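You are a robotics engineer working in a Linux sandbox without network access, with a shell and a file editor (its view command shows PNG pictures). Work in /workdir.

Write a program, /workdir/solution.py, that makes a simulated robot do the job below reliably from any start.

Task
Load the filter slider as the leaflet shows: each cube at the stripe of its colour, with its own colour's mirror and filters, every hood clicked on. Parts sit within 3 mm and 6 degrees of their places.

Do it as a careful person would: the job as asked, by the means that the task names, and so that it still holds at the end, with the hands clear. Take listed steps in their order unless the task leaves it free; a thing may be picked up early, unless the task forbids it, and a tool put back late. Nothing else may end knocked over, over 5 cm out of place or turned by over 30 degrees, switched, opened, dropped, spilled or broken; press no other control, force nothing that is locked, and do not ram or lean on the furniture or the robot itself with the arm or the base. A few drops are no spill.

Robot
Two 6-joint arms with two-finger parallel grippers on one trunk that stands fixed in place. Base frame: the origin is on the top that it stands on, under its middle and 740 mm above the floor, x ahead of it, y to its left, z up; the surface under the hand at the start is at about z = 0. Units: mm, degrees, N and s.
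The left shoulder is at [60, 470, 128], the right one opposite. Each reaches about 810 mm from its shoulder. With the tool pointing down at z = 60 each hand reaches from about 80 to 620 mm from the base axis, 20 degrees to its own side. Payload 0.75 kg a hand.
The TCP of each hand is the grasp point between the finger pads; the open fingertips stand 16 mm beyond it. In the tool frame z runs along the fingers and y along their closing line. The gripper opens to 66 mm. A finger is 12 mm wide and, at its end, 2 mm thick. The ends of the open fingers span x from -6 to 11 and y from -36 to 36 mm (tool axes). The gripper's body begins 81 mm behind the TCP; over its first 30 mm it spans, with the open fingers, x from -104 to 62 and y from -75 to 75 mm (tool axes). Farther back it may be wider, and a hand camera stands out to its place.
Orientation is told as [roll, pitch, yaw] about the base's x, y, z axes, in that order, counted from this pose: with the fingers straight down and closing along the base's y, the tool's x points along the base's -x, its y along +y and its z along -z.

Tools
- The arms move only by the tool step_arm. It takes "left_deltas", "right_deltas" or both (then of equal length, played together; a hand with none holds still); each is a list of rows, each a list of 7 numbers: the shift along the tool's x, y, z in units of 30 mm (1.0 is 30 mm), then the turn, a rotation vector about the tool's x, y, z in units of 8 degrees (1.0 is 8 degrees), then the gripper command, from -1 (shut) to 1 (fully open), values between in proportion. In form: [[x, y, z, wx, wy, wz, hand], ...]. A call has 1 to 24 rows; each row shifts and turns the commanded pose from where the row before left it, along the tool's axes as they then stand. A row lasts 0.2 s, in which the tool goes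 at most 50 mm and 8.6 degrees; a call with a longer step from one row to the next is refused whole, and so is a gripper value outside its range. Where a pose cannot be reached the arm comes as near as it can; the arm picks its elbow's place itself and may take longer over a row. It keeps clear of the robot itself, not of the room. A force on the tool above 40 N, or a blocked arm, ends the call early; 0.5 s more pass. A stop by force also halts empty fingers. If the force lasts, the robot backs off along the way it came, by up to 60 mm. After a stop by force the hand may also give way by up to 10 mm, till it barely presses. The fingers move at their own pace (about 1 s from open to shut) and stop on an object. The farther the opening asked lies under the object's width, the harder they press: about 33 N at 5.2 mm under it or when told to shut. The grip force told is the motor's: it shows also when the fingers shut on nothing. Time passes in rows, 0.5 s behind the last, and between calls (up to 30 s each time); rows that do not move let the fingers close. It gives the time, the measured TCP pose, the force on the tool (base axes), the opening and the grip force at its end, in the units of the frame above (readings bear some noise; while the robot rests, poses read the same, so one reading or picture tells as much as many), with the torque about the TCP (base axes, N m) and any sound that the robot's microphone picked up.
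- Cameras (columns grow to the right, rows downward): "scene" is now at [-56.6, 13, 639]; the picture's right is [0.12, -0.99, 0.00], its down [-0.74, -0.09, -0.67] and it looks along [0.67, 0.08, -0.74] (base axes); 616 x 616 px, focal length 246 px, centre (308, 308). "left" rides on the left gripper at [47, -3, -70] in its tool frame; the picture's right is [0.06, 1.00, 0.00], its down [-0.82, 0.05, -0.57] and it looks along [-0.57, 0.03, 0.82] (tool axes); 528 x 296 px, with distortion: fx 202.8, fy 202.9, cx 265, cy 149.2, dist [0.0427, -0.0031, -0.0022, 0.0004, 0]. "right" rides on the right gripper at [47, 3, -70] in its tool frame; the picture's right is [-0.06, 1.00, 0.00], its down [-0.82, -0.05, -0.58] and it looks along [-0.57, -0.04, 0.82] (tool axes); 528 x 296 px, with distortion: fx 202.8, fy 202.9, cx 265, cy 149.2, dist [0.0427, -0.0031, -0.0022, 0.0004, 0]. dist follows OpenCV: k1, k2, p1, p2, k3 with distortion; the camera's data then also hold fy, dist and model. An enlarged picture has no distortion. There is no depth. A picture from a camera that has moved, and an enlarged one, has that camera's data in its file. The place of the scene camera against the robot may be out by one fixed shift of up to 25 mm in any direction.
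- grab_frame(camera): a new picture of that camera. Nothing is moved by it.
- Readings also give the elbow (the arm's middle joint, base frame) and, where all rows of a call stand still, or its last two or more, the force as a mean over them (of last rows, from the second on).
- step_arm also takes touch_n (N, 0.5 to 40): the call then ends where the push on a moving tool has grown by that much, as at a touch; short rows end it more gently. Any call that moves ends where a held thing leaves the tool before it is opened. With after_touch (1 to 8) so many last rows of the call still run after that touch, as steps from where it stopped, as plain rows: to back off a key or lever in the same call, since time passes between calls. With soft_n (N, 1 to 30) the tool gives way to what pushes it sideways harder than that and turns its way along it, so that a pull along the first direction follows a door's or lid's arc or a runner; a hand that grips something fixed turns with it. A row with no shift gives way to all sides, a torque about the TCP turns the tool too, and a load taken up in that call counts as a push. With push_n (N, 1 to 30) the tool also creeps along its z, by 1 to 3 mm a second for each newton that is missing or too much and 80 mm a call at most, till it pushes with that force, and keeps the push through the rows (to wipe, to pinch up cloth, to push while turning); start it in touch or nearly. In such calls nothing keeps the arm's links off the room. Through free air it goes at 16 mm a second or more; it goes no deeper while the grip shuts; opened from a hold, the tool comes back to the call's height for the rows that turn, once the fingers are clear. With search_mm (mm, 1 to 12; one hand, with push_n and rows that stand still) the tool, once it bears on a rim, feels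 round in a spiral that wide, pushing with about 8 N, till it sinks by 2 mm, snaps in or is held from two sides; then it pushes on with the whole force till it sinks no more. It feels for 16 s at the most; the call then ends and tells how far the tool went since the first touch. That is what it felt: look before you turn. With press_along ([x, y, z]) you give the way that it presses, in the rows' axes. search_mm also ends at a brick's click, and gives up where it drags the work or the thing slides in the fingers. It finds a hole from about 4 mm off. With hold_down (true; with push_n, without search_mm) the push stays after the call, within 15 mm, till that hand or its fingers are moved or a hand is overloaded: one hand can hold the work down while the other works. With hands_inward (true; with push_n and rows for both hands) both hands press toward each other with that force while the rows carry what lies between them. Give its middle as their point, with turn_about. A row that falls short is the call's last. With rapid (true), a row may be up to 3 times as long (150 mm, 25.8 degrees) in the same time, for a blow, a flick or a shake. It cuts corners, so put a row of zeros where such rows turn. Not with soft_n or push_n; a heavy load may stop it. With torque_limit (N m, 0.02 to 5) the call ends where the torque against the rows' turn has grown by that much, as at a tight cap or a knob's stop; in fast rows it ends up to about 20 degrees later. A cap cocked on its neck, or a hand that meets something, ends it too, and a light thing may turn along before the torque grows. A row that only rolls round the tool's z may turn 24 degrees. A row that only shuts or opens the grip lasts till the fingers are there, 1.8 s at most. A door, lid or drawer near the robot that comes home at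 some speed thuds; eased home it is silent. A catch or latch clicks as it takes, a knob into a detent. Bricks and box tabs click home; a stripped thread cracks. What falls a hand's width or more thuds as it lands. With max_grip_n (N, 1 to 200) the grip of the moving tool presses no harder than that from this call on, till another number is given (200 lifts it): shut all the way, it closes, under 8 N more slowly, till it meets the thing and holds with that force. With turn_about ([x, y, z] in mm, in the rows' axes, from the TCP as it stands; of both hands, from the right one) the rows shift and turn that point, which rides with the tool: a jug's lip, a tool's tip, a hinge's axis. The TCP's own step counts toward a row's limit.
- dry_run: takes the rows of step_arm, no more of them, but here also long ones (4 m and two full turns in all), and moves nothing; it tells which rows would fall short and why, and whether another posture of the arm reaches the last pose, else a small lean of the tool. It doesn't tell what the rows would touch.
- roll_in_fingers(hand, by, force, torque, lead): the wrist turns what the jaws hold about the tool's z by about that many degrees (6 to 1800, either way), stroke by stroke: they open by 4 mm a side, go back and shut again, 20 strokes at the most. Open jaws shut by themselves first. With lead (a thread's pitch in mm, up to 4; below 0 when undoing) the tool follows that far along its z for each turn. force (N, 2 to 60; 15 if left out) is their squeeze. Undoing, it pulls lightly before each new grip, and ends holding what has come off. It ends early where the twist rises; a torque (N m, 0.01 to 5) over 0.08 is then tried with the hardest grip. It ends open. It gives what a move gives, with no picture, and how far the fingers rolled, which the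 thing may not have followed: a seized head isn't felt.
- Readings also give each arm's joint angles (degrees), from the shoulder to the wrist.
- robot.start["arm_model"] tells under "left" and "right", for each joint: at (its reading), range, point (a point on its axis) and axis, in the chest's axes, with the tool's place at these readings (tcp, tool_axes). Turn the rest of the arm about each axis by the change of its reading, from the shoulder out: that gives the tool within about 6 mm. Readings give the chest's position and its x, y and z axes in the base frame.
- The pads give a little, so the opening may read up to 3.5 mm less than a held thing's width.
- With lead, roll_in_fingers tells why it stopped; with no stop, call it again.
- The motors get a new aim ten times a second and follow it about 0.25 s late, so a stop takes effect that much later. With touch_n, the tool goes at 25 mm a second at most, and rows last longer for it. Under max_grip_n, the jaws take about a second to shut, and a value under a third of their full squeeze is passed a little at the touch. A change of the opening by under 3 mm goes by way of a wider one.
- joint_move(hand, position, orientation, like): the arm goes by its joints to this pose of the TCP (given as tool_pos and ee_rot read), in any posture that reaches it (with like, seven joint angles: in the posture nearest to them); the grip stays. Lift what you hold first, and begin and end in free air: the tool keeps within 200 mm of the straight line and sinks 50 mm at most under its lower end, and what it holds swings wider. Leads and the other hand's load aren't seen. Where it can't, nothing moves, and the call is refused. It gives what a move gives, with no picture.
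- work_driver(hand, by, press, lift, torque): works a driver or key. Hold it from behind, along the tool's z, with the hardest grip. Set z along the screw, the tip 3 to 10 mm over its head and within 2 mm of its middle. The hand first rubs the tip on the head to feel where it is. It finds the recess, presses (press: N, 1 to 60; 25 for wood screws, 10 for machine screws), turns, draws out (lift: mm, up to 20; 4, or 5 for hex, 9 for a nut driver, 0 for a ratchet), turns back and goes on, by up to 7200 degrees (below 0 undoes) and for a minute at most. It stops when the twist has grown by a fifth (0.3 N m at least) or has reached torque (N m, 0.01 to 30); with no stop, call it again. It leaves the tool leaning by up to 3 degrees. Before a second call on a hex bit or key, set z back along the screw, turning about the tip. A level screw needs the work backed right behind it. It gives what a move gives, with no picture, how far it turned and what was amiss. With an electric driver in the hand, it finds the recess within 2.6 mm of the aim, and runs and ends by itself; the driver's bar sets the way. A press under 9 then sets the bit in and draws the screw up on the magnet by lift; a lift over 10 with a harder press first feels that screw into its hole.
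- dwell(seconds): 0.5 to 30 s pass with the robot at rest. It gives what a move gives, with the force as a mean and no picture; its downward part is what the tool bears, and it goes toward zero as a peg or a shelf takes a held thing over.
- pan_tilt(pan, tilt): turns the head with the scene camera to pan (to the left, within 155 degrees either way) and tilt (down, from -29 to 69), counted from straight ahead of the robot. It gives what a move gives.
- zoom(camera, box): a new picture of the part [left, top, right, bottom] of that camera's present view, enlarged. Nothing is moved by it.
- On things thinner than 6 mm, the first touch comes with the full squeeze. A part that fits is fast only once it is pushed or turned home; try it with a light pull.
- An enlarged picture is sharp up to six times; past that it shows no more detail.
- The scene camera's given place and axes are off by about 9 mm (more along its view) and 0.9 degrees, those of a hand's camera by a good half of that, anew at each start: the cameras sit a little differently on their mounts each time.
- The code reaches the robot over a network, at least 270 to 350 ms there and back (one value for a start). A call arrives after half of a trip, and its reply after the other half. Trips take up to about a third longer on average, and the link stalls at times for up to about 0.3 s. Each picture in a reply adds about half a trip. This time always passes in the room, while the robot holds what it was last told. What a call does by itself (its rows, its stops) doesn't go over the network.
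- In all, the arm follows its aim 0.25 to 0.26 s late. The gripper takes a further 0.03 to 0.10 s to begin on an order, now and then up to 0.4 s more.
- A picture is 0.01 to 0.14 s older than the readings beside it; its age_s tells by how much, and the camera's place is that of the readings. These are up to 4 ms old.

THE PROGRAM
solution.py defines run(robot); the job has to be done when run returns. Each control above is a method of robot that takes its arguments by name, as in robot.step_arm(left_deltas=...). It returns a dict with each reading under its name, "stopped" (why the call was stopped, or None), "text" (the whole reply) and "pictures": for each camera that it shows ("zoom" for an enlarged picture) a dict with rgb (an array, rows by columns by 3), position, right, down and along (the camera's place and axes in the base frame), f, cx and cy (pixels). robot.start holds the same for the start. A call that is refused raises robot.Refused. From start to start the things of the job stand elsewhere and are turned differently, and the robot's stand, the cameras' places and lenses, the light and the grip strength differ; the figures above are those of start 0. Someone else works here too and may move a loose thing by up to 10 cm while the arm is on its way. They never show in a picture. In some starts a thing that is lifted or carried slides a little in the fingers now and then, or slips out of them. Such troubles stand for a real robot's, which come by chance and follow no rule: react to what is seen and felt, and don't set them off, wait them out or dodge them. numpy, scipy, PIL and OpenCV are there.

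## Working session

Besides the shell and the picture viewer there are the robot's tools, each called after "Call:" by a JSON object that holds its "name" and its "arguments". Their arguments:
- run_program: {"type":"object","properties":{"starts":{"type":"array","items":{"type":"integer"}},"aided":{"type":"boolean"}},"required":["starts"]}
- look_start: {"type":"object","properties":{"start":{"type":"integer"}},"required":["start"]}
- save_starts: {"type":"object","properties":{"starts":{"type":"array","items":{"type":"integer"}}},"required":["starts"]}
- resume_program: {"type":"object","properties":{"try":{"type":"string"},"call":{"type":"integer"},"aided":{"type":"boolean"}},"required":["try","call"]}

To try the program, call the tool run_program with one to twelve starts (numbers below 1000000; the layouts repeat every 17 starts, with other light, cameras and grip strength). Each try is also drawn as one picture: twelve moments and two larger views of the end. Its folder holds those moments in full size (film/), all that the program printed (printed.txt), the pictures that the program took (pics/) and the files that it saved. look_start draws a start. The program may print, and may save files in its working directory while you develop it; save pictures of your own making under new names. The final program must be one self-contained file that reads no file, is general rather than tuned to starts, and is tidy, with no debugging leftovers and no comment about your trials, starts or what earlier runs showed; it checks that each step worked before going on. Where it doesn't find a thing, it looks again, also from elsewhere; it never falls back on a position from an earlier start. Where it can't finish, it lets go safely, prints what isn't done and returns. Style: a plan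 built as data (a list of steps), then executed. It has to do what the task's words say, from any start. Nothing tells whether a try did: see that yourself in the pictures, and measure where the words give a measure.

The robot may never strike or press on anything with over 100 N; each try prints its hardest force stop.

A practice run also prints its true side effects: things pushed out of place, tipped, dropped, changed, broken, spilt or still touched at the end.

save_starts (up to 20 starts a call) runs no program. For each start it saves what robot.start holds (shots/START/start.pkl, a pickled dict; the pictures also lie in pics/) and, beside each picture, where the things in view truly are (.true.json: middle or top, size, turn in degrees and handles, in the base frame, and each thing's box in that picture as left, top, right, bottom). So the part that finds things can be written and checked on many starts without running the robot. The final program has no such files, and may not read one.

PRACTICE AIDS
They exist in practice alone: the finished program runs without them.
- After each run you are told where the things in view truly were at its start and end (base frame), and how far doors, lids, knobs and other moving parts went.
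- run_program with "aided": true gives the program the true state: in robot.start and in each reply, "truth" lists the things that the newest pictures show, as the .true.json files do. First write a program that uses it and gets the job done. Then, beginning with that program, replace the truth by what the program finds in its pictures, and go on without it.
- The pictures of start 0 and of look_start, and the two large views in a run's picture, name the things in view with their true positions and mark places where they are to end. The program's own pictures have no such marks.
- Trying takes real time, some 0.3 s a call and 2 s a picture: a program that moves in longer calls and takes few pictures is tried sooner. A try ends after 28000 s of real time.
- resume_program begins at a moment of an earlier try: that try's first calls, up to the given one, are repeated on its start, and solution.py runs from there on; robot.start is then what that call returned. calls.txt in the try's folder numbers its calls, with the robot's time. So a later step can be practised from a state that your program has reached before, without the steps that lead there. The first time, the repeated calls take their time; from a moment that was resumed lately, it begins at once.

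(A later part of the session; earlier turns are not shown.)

View /workdir/tmp/a.png

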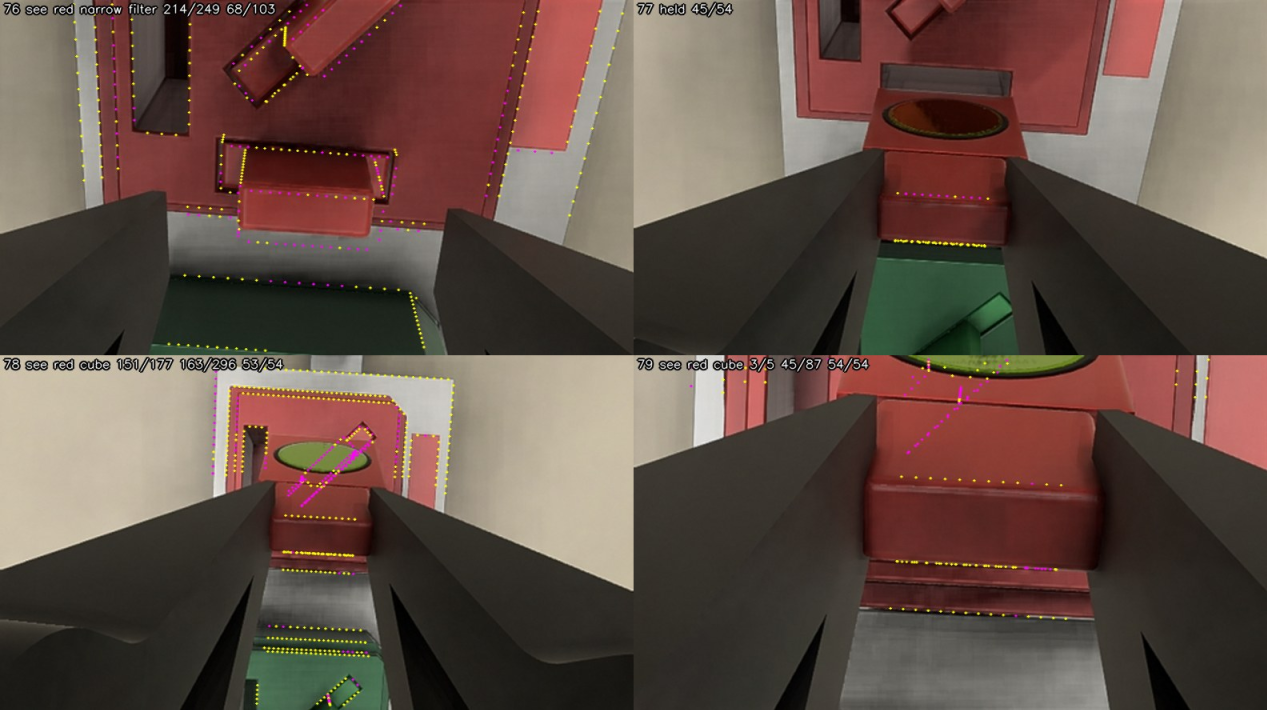

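```bash
cd /workdir && wc -l src/*.py dev/*.py && cat src/a_base.py src/b_shapes.py
```

```text
   86 src/a_base.py
  183 src/b_shapes.py
  257 src/c_fit.py
  205 src/d_arm.py
  181 src/e_world.py
  156 src/f_survey.py
  129 src/g_plan.py
  221 src/h_job.py
    4 dev/build.py
   57 dev/devlog.py
   26 dev/exp1.py
   16 dev/exp2.py
   33 dev/exp3.py
   10 dev/exp4.py
   71 dev/hooks.py
   16 dev/kin.py
    6 dev/ov.py
   79 dev/pm.py
   52 dev/proto.py
 1788 total
"""Loads the filter slider as its leaflet shows: cubes, mirrors, narrow filters, wide filters, hoods.

The arms are soft and their readings are degrees off, so every grip and every insertion is steered by
the hand camera: edge models of the held part and of its seat are fitted to the same picture.
Lengths are in mm; a pose is a 4 x 4 matrix; a twist is (shift, rotation vector in radians).
"""
import copy
import functools
import itertools
from collections import namedtuple

import cv2
import numpy as np
from scipy.optimize import linear_sum_assignment
from scipy.spatial import ConvexHull
from scipy.spatial.transform import Rotation

DEG = np.pi / 180


class Trouble(Exception):
    """A step did not work out; the text says what was seen or felt."""


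# ---------------------------------------------------------------- poses

def pose(pos=(0, 0, 0), rot=None):
    out = np.eye(4)
    out[:3, 3] = pos
    if rot is not None:
        out[:3, :3] = rot
    return out


def shift(x=0.0, y=0.0, z=0.0):
    return pose((x, y, z))


def turn(axis, degrees):
    i, j = {'x': (1, 2), 'y': (2, 0), 'z': (0, 1)}[axis]
    out = np.eye(4)
    out[i, i] = out[j, j] = np.cos(degrees * DEG)
    out[j, i] = np.sin(degrees * DEG)
    out[i, j] = -out[j, i]
    return out


def flat(x, y, yaw, z=0.0):
    return shift(x, y, z) @ turn('z', yaw)


def inv(t):
    return pose(-t[:3, :3].T @ t[:3, 3], t[:3, :3].T)


def exp(twist):
    return pose(twist[:3], Rotation.from_rotvec(twist[3:]).as_matrix())


def log(t):
    return np.r_[t[:3, 3], Rotation.from_matrix(t[:3, :3]).as_rotvec()]


def apply(t, points):
    return np.asarray(points, float) @ t[:3, :3].T + t[:3, 3]


def yaw_of(t):
    return np.arctan2(t[1, 0], t[0, 0]) / DEG


def lean_of(t):
    return np.arccos(np.clip(t[2, 2], -1, 1)) / DEG


def wrap(degrees, period=360.0):
    return (degrees + period / 2) % period - period / 2


def norm(v):
    return float(np.linalg.norm(v))


def spread(x, y, z, rx, ry, rz):
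    """Standard deviations of a twist, given in mm and degrees."""
    return np.array([x, y, z, rx * DEG, ry * DEG, rz * DEG])
# ---------------------------------------------------------------- shapes

class Shape:
    """Edge points to be matched in pictures, and the convex solids that hide what lies behind them."""

    def __init__(self, step=1.5):
        self.step = step
        self.points, self.tangents, self.darker = (np.zeros((0, 3)) for _ in range(3))
        self.weights = np.zeros(0)
        self.solids = []

    def extend(self, points, tangents, darker, weights):
        self.points = np.r_[self.points, points]
        self.tangents = np.r_[self.tangents, np.broadcast_to(tangents, points.shape)]
        self.darker = np.r_[self.darker, np.broadcast_to(darker, points.shape)]
        self.weights = np.r_[self.weights, np.broadcast_to(weights, len(points))]

    def line(self, a, b, darker=(0, 0, 0), weight=1.0):
        a, b = np.array(a, float), np.array(b, float)
        length = norm(b - a)
        count = max(1, int((length - 1.5) / self.step))
        along = 0.75 + (np.arange(count) + 0.5) / count * (length - 1.5)
        self.extend(a + np.outer(along, b - a) / length, (b - a) / length, darker, weight)

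    def ring(self, outline, z, dark=False, weight=1.0):
        corners = lifted(outline, z)
        for a, b in zip(corners, np.roll(corners, -1, 0)):
            self.line(a, b, np.cross((0, 0, 1), b - a) / norm(b - a) * dark, weight)

    def solid(self, corners):
        self.solids.append(np.unique(ConvexHull(corners).equations.round(6), axis=0))

    def block(self, outline, low, high, foot=0.3, posts=1.0):
        self.solid(np.r_[lifted(outline, low), lifted(outline, high)])
        self.ring(outline, high)
        if foot:
            self.ring(outline, low, weight=foot)
        for corner in outline if posts else ():
            self.line((*corner, low), (*corner, high), weight=posts)

    def add(self, other, where):
        rot = where[:3, :3].T
        self.extend(apply(where, other.points), other.tangents @ rot, other.darker @ rot, other.weights)
        self.solids += [planes @ inv(where) for planes in other.solids]

    def distances(self, points):
        """How far outside the solids each point is, at least."""
        planes = np.concatenate(self.solids)
        starts = np.cumsum([0] + [len(solid) for solid in self.solids[:-1]])
        return np.maximum.reduceat(planes[:, :3] @ points.T + planes[:, 3:], starts).min(0)


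def lifted(outline, z):
    return np.c_[outline, np.full(len(outline), float(z))]


def rectangle(length, width, where=np.eye(4)):
    return apply(where, np.array([(-1, -1, 0), (1, -1, 0), (1, 1, 0), (-1, 1, 0)]) * (length, width, 0) / 2)[:, :2]


def keyed(width, cut, where=np.eye(4)):
    """A square with one corner cut off."""
    h = width / 2
    return apply(where, lifted([(-h, -h), (h - cut, -h), (h, cut - h), (h, h), (-h, h)], 0))[:, :2]


def circle(radius, x=0.0, y=0.0):
    angles = np.arange(16) * np.pi / 8
    return radius * np.c_[np.cos(angles), np.sin(angles)] + (x, y)


COLOURS = ('red', 'green', 'blue')
OPTICS = {'mirror': (34, 5), 'narrow filter': (22, 6), 'wide filter': (29, 6)}
SLIDER_TOP, CUBE_SHOULDER, CUBE_TOP, HOOD_TOP, KNOB_TOP, OPTIC_SHOULDER, OPTIC_TOP = 14, 30, 36, 24.5, 37, 29, 44
POCKETS = [shift(x, 5.9, 9) for x in (78, 0, -78)]
STRIPES = [shift(x, -33.15, SLIDER_TOP + 0.9) for x in (78, 0, -78)]
SLOTS = {'mirror': flat(3.54, -3.54, -45, 6), 'narrow filter': flat(-18.8, 0, 90, 6),
         'wide filter': flat(0, 18.8, 0, 6)}
HOOD_SEAT = shift(z=CUBE_SHOULDER)
RACK_PLACES = [shift(x, y, 5) for y in (-48, 0, 48) for x in (-60, 0, 60)]


def cube_shape():
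    shape = Shape()
    shape.block(keyed(56, 6), 2, CUBE_SHOULDER)
    shape.block(keyed(49.2, 2), CUBE_SHOULDER, CUBE_TOP, posts=0)
    for kind, (width, thickness) in OPTICS.items():
        shape.ring(rectangle(width + 1, thickness + 1, SLOTS[kind]), CUBE_TOP, dark=True)
    return shape


def hood_shape():
    shape = Shape()
    shape.block(rectangle(56, 56), 0, HOOD_TOP, foot=0)
    shape.ring(rectangle(56, 56), 0, dark=True)
    shape.solid(np.r_[lifted(circle(8), HOOD_TOP), lifted(circle(8), KNOB_TOP)])
    shape.ring(circle(8), KNOB_TOP - 1, weight=0.5)
    return shape


def slider_shape():
    shape = Shape(2.5)
    shape.block(rectangle(240, 84), 0, SLIDER_TOP)
    shape.solid(np.r_[lifted(circle(11, 135), 0), lifted(circle(11, 135), 26)])
    for pocket, stripe in zip(POCKETS, STRIPES):
        shape.ring(keyed(57.5, 6.5, pocket), SLIDER_TOP, dark=True)
        shape.ring(rectangle(44, 10, stripe), stripe[2, 3])
    return shape


def rack_shape():
    shape = Shape(4.0)
    shape.block(rectangle(180, 132), 0, 18)
    return shape


def leaflet_shape():
    """A board that leans back from its foot, which is the origin."""
    shape = Shape(6.0)
    foot, top, back = ([(x, y, z) for y in (-211, 211)] for x, z in ((0, 2), (150, 264), (165, 0)))
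    shape.solid(foot + top + back)
    shape.line(*foot, (-1, 0, 0))
    shape.line(*top, (1, 0, 0))
    for low, high in zip(foot, top):
        shape.line(low, high)
    return shape


def optic_shape(width, thickness):
    shape = Shape(1.0)
    shape.block(rectangle(width, thickness), 1.2, OPTIC_SHOULDER, foot=1.0)
    shape.block(rectangle(16, thickness), OPTIC_SHOULDER, OPTIC_TOP, foot=0)
    return shape


def robot_shape():
    """The camera's post and the arms' bases."""
    shape = Shape(8.0)
    for x, y, radius, height in ((0, 0, 30, 200), (0, 0, 60, 25), (60, 470, 105, 25), (60, -470, 105, 25),
                                 (60, 470, 70, 170), (60, -470, 70, 170)):
        shape.block(circle(radius, x, y), 0, height)
    return shape


def finger_section(up, gap, side):
    """The corners of a finger `up` mm behind its end, in the frame of the fingertips."""
    near = 5 + 0.224 * up + max(0.0, 0.7 * (up - 56))
    return [(x, side * (gap / 2 + y), -up) for x in (-5 - 0.365 * up, near) for y in (0.1 * up, 1.9 + 0.46 * up)]


def finger_shape(gap):
    shape = Shape(1.0)
    for side in (1, -1):
        for low, high in ((0, 56), (56, 74)):
            shape.solid(finger_section(low, gap, side) + finger_section(high, gap, side))
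        near, far = np.array([4.97, side * (gap / 2 - 0.09), 0]), np.array([-4.97, side * (gap / 2 - 0.09), 0.14])
        outer = near + (0, 1.91 * side, 0)
        shape.line(near, far, (0, side, 0))
        shape.line(far, far + 40 * np.array([-0.365, 0.101 * side, -1]), (0, side, 0))
        shape.line(outer, outer + 22 * np.array([0.19, 0.464 * side, -1]), (-1, 0, 0))
    return shape


def finger_hull(gap):
    """The fingers with points along all their long edges, for keeping them clear of things."""
    shape = Shape(3.0)
    shape.solids = finger_shape(gap).solids
    for side in (1, -1):
        for low, high in zip(finger_section(-0.75, gap, side), finger_section(56, gap, side)):
            shape.line(low, high)
    return shape


def palm_hull():
    """The gripper's body and its camera, with some room to spare."""
    shape = Shape(14.0)
    shape.block(rectangle(178, 162, shift(-25)), -220, -91)
    shape.block(rectangle(60, 56, shift(48)), -120, -70)
    return shape


SHAPES = {'slider': slider_shape(), 'rack': rack_shape(), 'leaflet': leaflet_shape(), 'cube': cube_shape(),
          'hood': hood_shape(), **{kind: optic_shape(*size) for kind, size in OPTICS.items()}}
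```

```bash
cd /workdir && cat src/c_fit.py src/d_arm.py
```

```text
# ---------------------------------------------------------------- fitting shapes to pictures

class Picture:
    """An undistorted picture; `eye` is the camera's pose in the frame in which bodies are fitted."""

    def __init__(self, data, eye=None):
        self.rgb = data['rgb']
        self.f = float(data['f'])
        self.centre = np.array([data['cx'], data['cy']], float) - 0.5
        self.told = pose(data['position'], Rotation.from_matrix(
            np.column_stack([data['right'], data['down'], data['along']])).as_matrix())
        self.eye = np.eye(4) if eye is None else eye
        self.size = np.array(self.rgb.shape[1::-1])
        self._blurred = {}

    def blurred(self, sigma):
        if sigma not in self._blurred:
            self._blurred[sigma] = cv2.GaussianBlur(self.rgb.astype(np.float32), (0, 0), sigma)
        return self._blurred[sigma]

    def project(self, local):
        return self.centre + self.f * local[..., :2] / np.maximum(local[..., 2:], 1.0)

    def pixels(self, points):
        return self.project(apply(inv(self.eye), points))

    def inside(self, uv, margin=0.0):
        return ((uv >= margin) & (uv <= self.size - 1 - margin)).all(-1)

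    def part(self, points):
        """The part of the picture that shows these points."""
        uv = self.pixels(points)
        low = np.clip(uv.min(0), 0, self.size - 16).astype(int)
        high = np.clip(uv.max(0), low + 16, self.size).astype(int)
        part = copy.copy(self)
        part.rgb, part.size, part.centre = self.rgb[low[1]:high[1], low[0]:high[0]], high - low, self.centre - low
        part._blurred = {}
        return part

    def colours(self, points):
        """The colours at points in space; those outside the picture come out white."""
        uv = self.pixels(points).astype(np.float32).reshape(-1, points.shape[-2], 2)
        return cv2.remap(self.rgb, uv, None, cv2.INTER_LINEAR, borderValue=(255,) * 3).reshape(points.shape) + 0.0


class Body:
    """A shape whose pose relative to its parent is sought near `guess`, within `sigma`."""

    def __init__(self, shape, guess, sigma=None, parent=None, matched=True, margin=0.8):
        self.shape, self.guess, self.sigma, self.parent = shape, guess, sigma, parent
        self.matched = matched and shape is not None
        self.margin = margin
        self.local = guess.copy()
        self.seen = self.found = 0.0

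    @property
    def pose(self):
        return self.local if self.parent is None else self.parent.pose @ self.local

    @property
    def share(self):
        """The part of its visible edges that the picture confirms."""
        return self.found / max(self.seen, 1.0)

    @property
    def merit(self):
        return self.found - 0.3 * self.seen

    def chain(self):
        return [self] + (self.parent.chain() if self.parent else [])


def hidden(points, eye, bodies, owner=None):
    """Which points are covered, seen from `eye`, by the solids of the bodies."""
    out = np.zeros(len(points), bool)
    for body in bodies:
        if body.shape is None:
            continue
        back = inv(body.pose)
        start, ends = apply(back, eye), apply(back, points)
        grown = -0.12 if body is owner else body.margin
        for planes in body.shape.solids:
            at_eye = planes[:, :3] @ start + planes[:, 3] - grown
            slope = ends @ planes[:, :3].T + planes[:, 3] - grown - at_eye
            cross = -at_eye / np.where(np.abs(slope) < 1e-9, 1e-9, slope)
            enter = np.where(slope < 0, cross, 0.0).max(1)
            leave = np.where(slope >= 0, cross, 1.0).min(1)
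            out |= np.maximum(enter, 0.0) < np.minimum(leave, 1.0)
    return out


def edge_samples(picture, body, bodies, where=None):
    """The visible edge points of a body: index, place in the camera, pixel, normal and dark side."""
    shape = body.shape
    where = body.pose if where is None else where
    to_camera = inv(picture.eye) @ where
    local = apply(to_camera, shape.points)
    uv = picture.project(local)
    index = np.flatnonzero((local[:, 2] > 20) & picture.inside(uv, 3))
    kept, body.local = body.local, (where if body.parent is None else inv(body.parent.pose) @ where)
    index = index[~hidden(apply(where, shape.points[index]), picture.eye[:3, 3], bodies, body)]
    body.local = kept
    local, uv = local[index], uv[index]
    along = picture.project(local + shape.tangents[index] @ to_camera[:3, :3].T) - uv
    length = np.linalg.norm(along, axis=1)
    normal = along[:, ::-1] * (1, -1) / np.maximum(length, 1e-6)[:, None]
    inward = picture.project(local + shape.darker[index] @ to_camera[:3, :3].T) - uv
    side = np.sign((inward * normal).sum(1)) * shape.darker[index].any(1)
    keep = length * local[:, 2] / picture.f > 0.12
    return index[keep], local[keep], uv[keep], normal[keep], side[keep]


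def edge_slope(plain, rise, side):
    """The change of colour or, where a dark side is given, mainly the fall in brightness toward it."""
    return np.where(side == 0, plain, np.maximum(-rise * side, 0.2 * plain))


def seek_edges(picture, uv, normal, side, reach):
    """Offset along each normal to the likeliest edge within `reach` pixels, and trust in it."""
    step = 1.0 if reach <= 10 else 2.0 if reach <= 22 else 4.0
    half = int(np.ceil(max(reach, 2.5) / step))
    offsets = np.arange(-half - 2, half + 3) * step
    image = picture.blurred(0.7 * step)
    line = uv[:, None] + offsets[:, None] * normal[:, None]
    across = normal[:, None, ::-1] * (1, -1)
    profile = sum(cv2.remap(image, (line + k * step * across).astype(np.float32), None, cv2.INTER_LINEAR,
                            borderMode=cv2.BORDER_REPLICATE) for k in (-1.5, 0.0, 1.5)) / 3
    level = profile.mean((1, 2))[:, None]
    slope = (profile[:, 2:] - profile[:, :-2]) / 2
    strength = edge_slope(np.sqrt((slope ** 2).mean(-1)), slope.mean(-1), side[:, None]) / (level + 25.0)
    left, mid, right = strength[:, :-2], strength[:, 1:-1], strength[:, 2:]
    peak = (mid >= left) & (mid > right) & (mid > 0.012)
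    trust = mid / (mid + 0.035)
    score = peak * trust * np.exp(-0.5 * (offsets[2:-2] / (0.6 * half * step)) ** 2)
    rows, best = np.arange(len(uv)), score.argmax(1)
    left, mid, right = left[rows, best], mid[rows, best], right[rows, best]
    fine = 0.5 * (left - right) / np.minimum(left - 2 * mid + right, -1e-9)
    return offsets[2:-2][best] + step * np.clip(fine, -0.5, 0.5), trust[rows, best] * peak[rows, best]


def match(pictures, bodies, free, reach):
    """Edge residuals in pixels, their derivatives by the free bodies' twists, weights and scales."""
    blocks = []
    for body in bodies:
        body.seen = body.found = 0.0
        for picture in pictures if body.matched else ():
            index, local, uv, normal, side = edge_samples(picture, body, bodies)
            if not len(index):
                continue
            per_mm = picture.f / np.median(local[:, 2])
            offset, trust = seek_edges(picture, uv, normal, side, reach * per_mm)
            pull = np.c_[normal, -(normal * local[:, :2]).sum(1) / local[:, 2]] * (picture.f / local[:, 2:])
            jacobian = np.zeros((len(index), 6 * len(free)))
            for link in body.chain():
                if link in free:
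                    frame = inv(picture.eye) @ link.pose
                    force = pull @ frame[:3, :3]
                    k = 6 * free.index(link)
                    jacobian[:, k:k + 6] = np.c_[force, np.cross(apply(inv(frame), local), force)]
            weight = body.shape.weights[index]
            body.seen += weight.sum()
            body.found += weight[(trust > 0.25) & (np.abs(offset) < max(1.1, 0.25 * per_mm))].sum()
            blocks.append((offset, jacobian, trust * weight, np.full(len(index), max(0.6, 0.3 * reach * per_mm))))
    return [np.concatenate(column) for column in zip(*blocks)] if blocks else None


def fit(pictures, bodies, reaches=(3.0, 2.0, 1.2, 0.7, 0.5, 0.4)):
    """Moves the bodies onto the pictures' edges, looking for them within shrinking reaches (mm)."""
    free = [body for body in bodies if body.sigma is not None]
    prior = np.concatenate([body.sigma for body in free]) ** -2.0
    for reach in reaches:
        found = match(pictures, bodies, free, reach)
        if found is None:
            return
        offset, jacobian, weight, scale = found
        drift = np.concatenate([log(inv(body.guess) @ body.local) for body in free])
        step = np.zeros(len(prior))
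        for softness in (2.0, 1.4, 1.0, 1.0):
            robust = weight / (1 + ((offset - jacobian @ step) / (softness * scale)) ** 2) ** 2 / (2 * scale) ** 2
            normal = jacobian.T @ (jacobian * robust[:, None]) + np.diag(prior)
            step = np.linalg.solve(normal, jacobian.T @ (robust * offset) - prior * drift)
        for k, body in enumerate(free):
            body.local = body.local @ exp(step[6 * k:6 * k + 6])
    match(pictures, bodies, [], reaches[-1])


def response_maps(picture, tolerance):
    """For 16 directions, how clear an edge lies within `tolerance` pixels: signed maps, then plain ones."""
    scale = min(1.0, 1.5 / tolerance)
    image = cv2.resize(picture.blurred(0.7), None, fx=scale, fy=scale, interpolation=cv2.INTER_AREA)
    dx, dy = (cv2.Sobel(image, cv2.CV_32F, *order) / 8 for order in ((1, 0), (0, 1)))
    level = cv2.blur(image.mean(2), (5, 5))
    xx, xy, yy = (np.einsum('ijk,ijk->ij', a, b) / 3 for a, b in ((dx, dx), (dx, dy), (dy, dy)))
    gx, gy = dx.mean(2), dy.mean(2)
    maps = np.zeros((32, level.shape[0] + 2, level.shape[1] + 2), np.uint8)
    for layer, (side, k) in zip(maps, itertools.product((1, 0), range(16))):
        c, s = float(np.cos(k * np.pi / 8)), float(np.sin(k * np.pi / 8))
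        plain = np.sqrt(np.abs(c * c * xx + 2 * c * s * xy + s * s * yy))
        slope = edge_slope(plain, c * gx + s * gy, np.float32(side))
        value = slope / (slope + 0.05 * (level + 25)) * np.minimum(slope * slope / (xx + yy + 1e-6), 1) ** 3
        layer[1:-1, 1:-1] = 175 * cv2.dilate(value, np.ones((3, 3), np.uint8)) + 75 * value
    return maps, scale


def disc(radius, step):
    ticks = np.arange(-int(radius / step), int(radius / step) + 1) * step
    return np.array([(x, y, 0.0) for x in ticks for y in ticks if np.hypot(x, y) <= radius + step / 2])


def steps_within(limit, step):
    return np.arange(-int(limit / step), int(limit / step) + 1) * step


def sweep(picture, body, bodies, moves, variants, step, count):
    """The best few poses of a body among all its variants, each shifted by all the moves (in its own axes)."""
    start = body.pose
    per_mm = picture.f / max(apply(inv(picture.eye), start[:3, 3])[2], 30.0)
    maps, scale = response_maps(picture, max(0.6 * step * per_mm, 1.0))
    shifts = (moves @ (inv(picture.eye) @ start)[:3, :3].T).astype(np.float32)
    middle = ((picture.centre + 0.5) * scale + 1).astype(np.float32)
    rated = []
    for variant in variants:
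        index, local, uv, normal, side = edge_samples(picture, body, bodies, start @ variant)
        if len(index) < 12:
            continue
        some = slice(None, None, max(1, len(index) // 100))
        facing = normal[some] * np.where(side[some] == 0, 1, side[some])[:, None]
        layer = np.rint(np.arctan2(facing[:, 1], facing[:, 0]) * 8 / np.pi).astype(int) % 16 + 16 * (side[some] == 0)
        x, y, z = (local[some, k].astype(np.float32) + shifts[:, k, None] for k in range(3))
        zoom = np.float32(picture.f * scale) / np.maximum(z, 1)
        column = np.clip(x * zoom + middle[0], 0, maps.shape[2] - 1).astype(int)
        row = np.clip(y * zoom + middle[1], 0, maps.shape[1] - 1).astype(int)
        weight = body.shape.weights[index[some]]
        score = maps.take((layer * maps.shape[1] + row) * maps.shape[2] + column) @ weight / weight.sum()
        rated += [(score[k], pose(moves[k]) @ variant) for k in np.argsort(-score)[:8]]
    best, apart = [], spread(2.2 * step, 2.2 * step, 4 * step, 15, 15, 15)
    for _, move in sorted(rated, key=lambda item: -item[0]):
        if len(best) < count and all(norm(log(inv(other) @ move) / apart) > 1 for other in best):
            best.append(move)
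    return best


def locate(picture, body, bodies, moves, variants, step=2.0, count=4):
    """Searches for a body round its present pose and leaves all bodies at the best fit."""
    before, origin = [other.local for other in bodies], body.local
    best = (-np.inf, body.guess, [(local, 0.0, 0.0) for local in before])
    for move in sweep(picture, body, bodies, moves, variants, step, count):
        for other, local in zip(bodies, before):
            other.local = local
        body.guess = body.local = origin @ move
        fit([picture], bodies, (1.5 * step, step, 0.6 * step, 0.4 * step, 0.6, 0.4))
        merit = sum(other.merit for other in bodies if body in other.chain())
        if merit > best[0]:
            best = (merit, body.guess, [(other.local, other.seen, other.found) for other in bodies])
    body.guess = best[1]
    for other, state in zip(bodies, best[2]):
        other.local, other.seen, other.found = state
# ---------------------------------------------------------------- arms

SHOULDERS = {'left': np.array([60.0, 470.0, 128.0]), 'right': np.array([60.0, -470.0, 128.0])}
JOINT_RANGE = np.array([(-135, -98, 24, -100, 14, -166), (135, 66, 172, 100, 120, 166)])
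TIP = shift(4.3, 0, 14.1)
DOWN = turn('y', 180)
WRIST = inv(shift(z=199.7) @ TIP)
UPPER_ARM, FOREARM, ELBOW_BEND = np.hypot(60, 300), 300.0, np.arctan2(60, 300)
STRETCH = 596.0


def forward(side, q):
    """The pose of the fingertips' middle at these joint angles."""
    return (pose(SHOULDERS[side]) @ turn('z', q[0]) @ turn('y', q[1]) @ shift(60, 0, 300) @ turn('y', q[2])
            @ shift(z=FOREARM) @ turn('z', q[3]) @ turn('y', q[4]) @ turn('z', q[5]) @ inv(WRIST))


def wrist_from(side, tip):
    return (tip @ WRIST)[:3, 3] - SHOULDERS[side]


def inverse(side, tip):
    """The joint angles that bring the fingertips to a pose, or as near as the arm's length allows."""
    wrist = wrist_from(side, tip)
    bend = np.arccos(np.clip((wrist @ wrist - UPPER_ARM ** 2 - FOREARM ** 2) / (2 * UPPER_ARM * FOREARM), -1, 1))
    lean = (np.arctan2(norm(wrist[:2]), wrist[2]) - ELBOW_BEND
            - np.arctan2(FOREARM * np.sin(bend), UPPER_ARM + FOREARM * np.cos(bend)))
    q = np.array([np.arctan2(wrist[1], wrist[0]), lean, bend + ELBOW_BEND]) / DEG
    r = (turn('z', q[0]) @ turn('y', q[1] + q[2])).T @ tip
    return np.r_[q, np.arctan2([r[1, 2], norm(r[:2, 2]), r[2, 1]], [r[0, 2], r[2, 2], -r[2, 0]]) / DEG]


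def leaned(side, tip):
    """The pose itself or, where that is too far, one with the hand leaning back toward the shoulder."""
    outward = tip[:2, 3] - SHOULDERS[side][:2]
    axis = np.array([outward[1], -outward[0], 0.0]) / norm(outward)
    for degrees in range(40):
        out = pose(tip[:3, 3], Rotation.from_rotvec(axis * degrees * DEG).as_matrix() @ tip[:3, :3])
        if norm(wrist_from(side, out)) <= STRETCH:
            break
    return out


def between(side, start, goal, shares):
    """Poses on a straight line of the fingertips, turned as if the joints ran evenly."""
    first, last = inverse(side, start), inverse(side, goal)
    poses = [pose(start[:3, 3] + s * (goal[:3, 3] - start[:3, 3]), forward(side, first + s * (last - first))[:3, :3])
             for s in shares]
    return [tip if s == 1 else leaned(side, tip) for s, tip in zip(shares, poses)]


def jacobian_of(function, x, step=1e-3):
    base = function(x)
    return np.column_stack([(function(x + step * unit) - base) / step for unit in np.eye(len(x))])


def sag_and_friction(q):
    """How far gravity holds each joint off its aim, and half the play in which friction holds it still."""
    fore = np.sin((q[1] + q[2]) * DEG)
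    out = UPPER_ARM * np.sin(q[1] * DEG + ELBOW_BEND) + FOREARM * fore
    sag = np.array([0, -0.0022 * out, -0.45 * fore, 0, 0, 0])
    return sag, np.array([0.1, 0.08 + 0.0012 * abs(out), 0.27, 0.04, 0.07, 0.02])


class Arm:
    """One arm: what it was told, what it reads, and how its readings differ from the truth."""

    def __init__(self, robot, side):
        self.robot, self.side = robot, side
        self.offsets = np.zeros(6)
        self.heading = np.zeros(6)
        self.bias = np.zeros(6)
        self.aim = None
        self.opening = 66.0
        self.heard = False
        self.read(robot.start)
        self.lens = Picture(robot.start['pictures'][side])
        self.told_mount = inv(forward(side, self.joints)) @ self.lens.told
        self.mount = self.told_mount

    @property
    def pose(self):
        return forward(self.side, self.joints + self.offsets)

    def read(self, reply):
        rot = Rotation.from_euler('xyz', reply[self.side + '_ee_rot'], degrees=True).as_matrix() @ DOWN[:3, :3]
        self.joints = inverse(self.side, pose(reply[self.side + '_tool_pos'], rot) @ TIP)
        self.gap = reply[self.side + '_finger_gap']
        self.reply = reply

    def tcp(self, q):
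        return forward(self.side, q) @ inv(TIP)

    def anchor(self, rise=0.0):
        """Gives the arm an absolute aim; all later rows count from it."""
        joints = inverse(self.side, shift(z=rise) @ forward(self.side, self.joints))
        self.aim, self.bias = joints + sag_and_friction(joints)[0], np.zeros(6)
        tcp = self.tcp(self.aim)
        angles = Rotation.from_matrix(tcp[:3, :3] @ DOWN[:3, :3]).as_euler('xyz', degrees=True)
        self.read(self.robot.joint_move(hand=self.side, position=tcp[:3, 3].tolist(), orientation=angles.tolist()))

    def send(self, aims):
        """Plays joint aims as rows, split where a step is longer than a row may be.

        The motors ignore very small changes, so the rows end with a little roll that makes the last aim exact.
        """
        rows = []
        for aim in [*aims[:-1], aims[-1] - (0, 0, 0, 0, 0, 1.3), aims[-1]]:
            whole = log(inv(self.tcp(self.aim)) @ self.tcp(aim))
            count = int(max(norm(whole[:3]) / 44, norm(whole[3:]) / DEG / 7.6)) + 1
            for q in np.linspace(self.aim, aim, count + 1)[1:]:
                step = log(inv(self.tcp(self.aim)) @ self.tcp(q))
                rows.append([*(step[:3] / 30), *(step[3:] / DEG / 8), self.opening / 33 - 1])
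                self.aim = q
        self.heard = False
        for part in np.array_split(rows, (len(rows) + 23) // 24):
            self.read(self.robot.step_arm(**{self.side + '_deltas': part.tolist()}))
            self.heard |= any(sound in self.reply['text'] for sound in ('snap', 'click'))
            if self.reply['stopped']:
                self.aim, self.bias = self.joints + sag_and_friction(self.joints)[0], np.zeros(6)
                raise Trouble(f"the {self.side} arm was stopped: {self.reply['stopped']}")

    def follow(self, path, free=True):
        """Runs through true joint angles, aiming past each by what sag and friction will hold back."""
        heading, last, aims = self.heading, self.joints, []
        for q in np.array(path) - self.offsets:
            moving = np.abs(q - last) > 0.04
            heading, last = np.where(moving, np.sign(q - last), heading), np.where(moving, q, last)
            sag, friction = sag_and_friction(q)
            aims.append(q + sag + friction * heading + self.bias)
        before = self.joints
        self.send(aims)
        self.heading = heading
        if free:
            short = q - self.joints
            held = (len(path) < 3) & (np.abs(self.joints - before) < np.maximum(0.5 * np.abs(q - before), 0.1))
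            self.heading = np.where(held, np.clip(heading + short / friction, -1, 1), heading)
            self.bias = np.clip(self.bias + 0.7 * (short - friction * (self.heading - heading)), -1.5, 1.5)

    def move(self, goal, pace=36.0, free=True):
        """Moves the fingertips along a straight line, at most `pace` mm a row, easing in and out."""
        start = self.pose
        swing = np.abs(inverse(self.side, goal) - inverse(self.side, start))
        angle = max(norm(log(inv(start) @ goal)[3:]) / DEG, swing[5] - swing[0])
        count = int(1.4 * max(norm(goal[:3, 3] - start[:3, 3]) / pace, angle / 7.0)) + 2
        even = np.arange(1, count + 1) / count
        shares = np.r_[(even - 0.4 * np.sin(2 * np.pi * even) / (2 * np.pi))[:-1], 1.0]
        self.follow([inverse(self.side, tip) for tip in between(self.side, start, goal, shares)], free)

    def settle(self, goal, tolerance, tool=np.eye(4), tries=6):
        """Corrects until the frame `tool`, which rides with the hand, is within `tolerance` of `goal`.

        The wrist's joints run more finely than the arm's, so they work alone where that is enough.
        """
        def miss(q):
            return log(inv(goal) @ forward(self.side, q) @ tool) / tolerance

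        for _ in range(tries):
            q = self.joints + self.offsets
            error = miss(q)
            if np.abs(error).max() <= 1:
                return True
            slope = jacobian_of(miss, q)
            step = np.r_[np.zeros(3), np.linalg.lstsq(slope[:, 3:], -error, rcond=None)[0]]
            if np.abs(error + slope @ step).max() > 0.8:
                step = np.linalg.solve(slope.T @ slope + np.diag([4.0, 4.0, 4.0, 0.5, 0.5, 0.1]), -slope.T @ error)
            self.follow([q + np.where(np.abs(step) > 0.04, step, 0.0)])
        return np.abs(miss(self.joints + self.offsets)).max() <= 1

    def grip(self, opening):
        self.opening = opening
        self.send([self.aim])

    def picture(self, points=None, box=None):
        """An enlarged picture from the hand's camera, of a box or of the surroundings of these points."""
        self.lens.eye = self.pose @ self.mount
        picture = enlarged(self.robot, self.side, box or box_round(self.lens, points))
        picture.eye = self.lens.eye
        return picture

    def find_fingers(self):
        """Measures where the camera sits against the fingertips; tells whether they showed clearly."""
        self.grip(30.0)
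        self.grip(30.0)
        picture = self.picture(box=[155, 80, 375, 203])
        picture.eye = self.told_mount
        bodies = [Body(finger_shape(self.gap), pose(depth * picture.eye[:3, 2]), spread(4, 4, 4, 0.7, 0.7, 0.7))
                  for depth in range(-28, 29, 7)]
        for body in bodies:
            locate(picture, body, [body], disc(22, 1.4), [np.eye(4)], 1.4, 2)
        best = max(bodies, key=lambda body: body.found)
        self.mount = inv(best.pose) @ self.told_mount
        return best.share > 0.7


def enlarged(robot, camera, box):
    return Picture(robot.zoom(camera=camera, box=[float(v) for v in box])['pictures']['zoom'])


def box_round(lens, points):
    """The smallest sharp box of the camera's own proportions that shows the points."""
    uv = np.clip(lens.pixels(points), 0, lens.size)
    size = lens.size * np.clip((np.ptp(uv, axis=0) / lens.size).max(), 1 / 6, 1.0)
    corner = np.clip((uv.min(0) + uv.max(0) - size) / 2, 0, lens.size - size)
    return np.r_[corner, corner + size]
```

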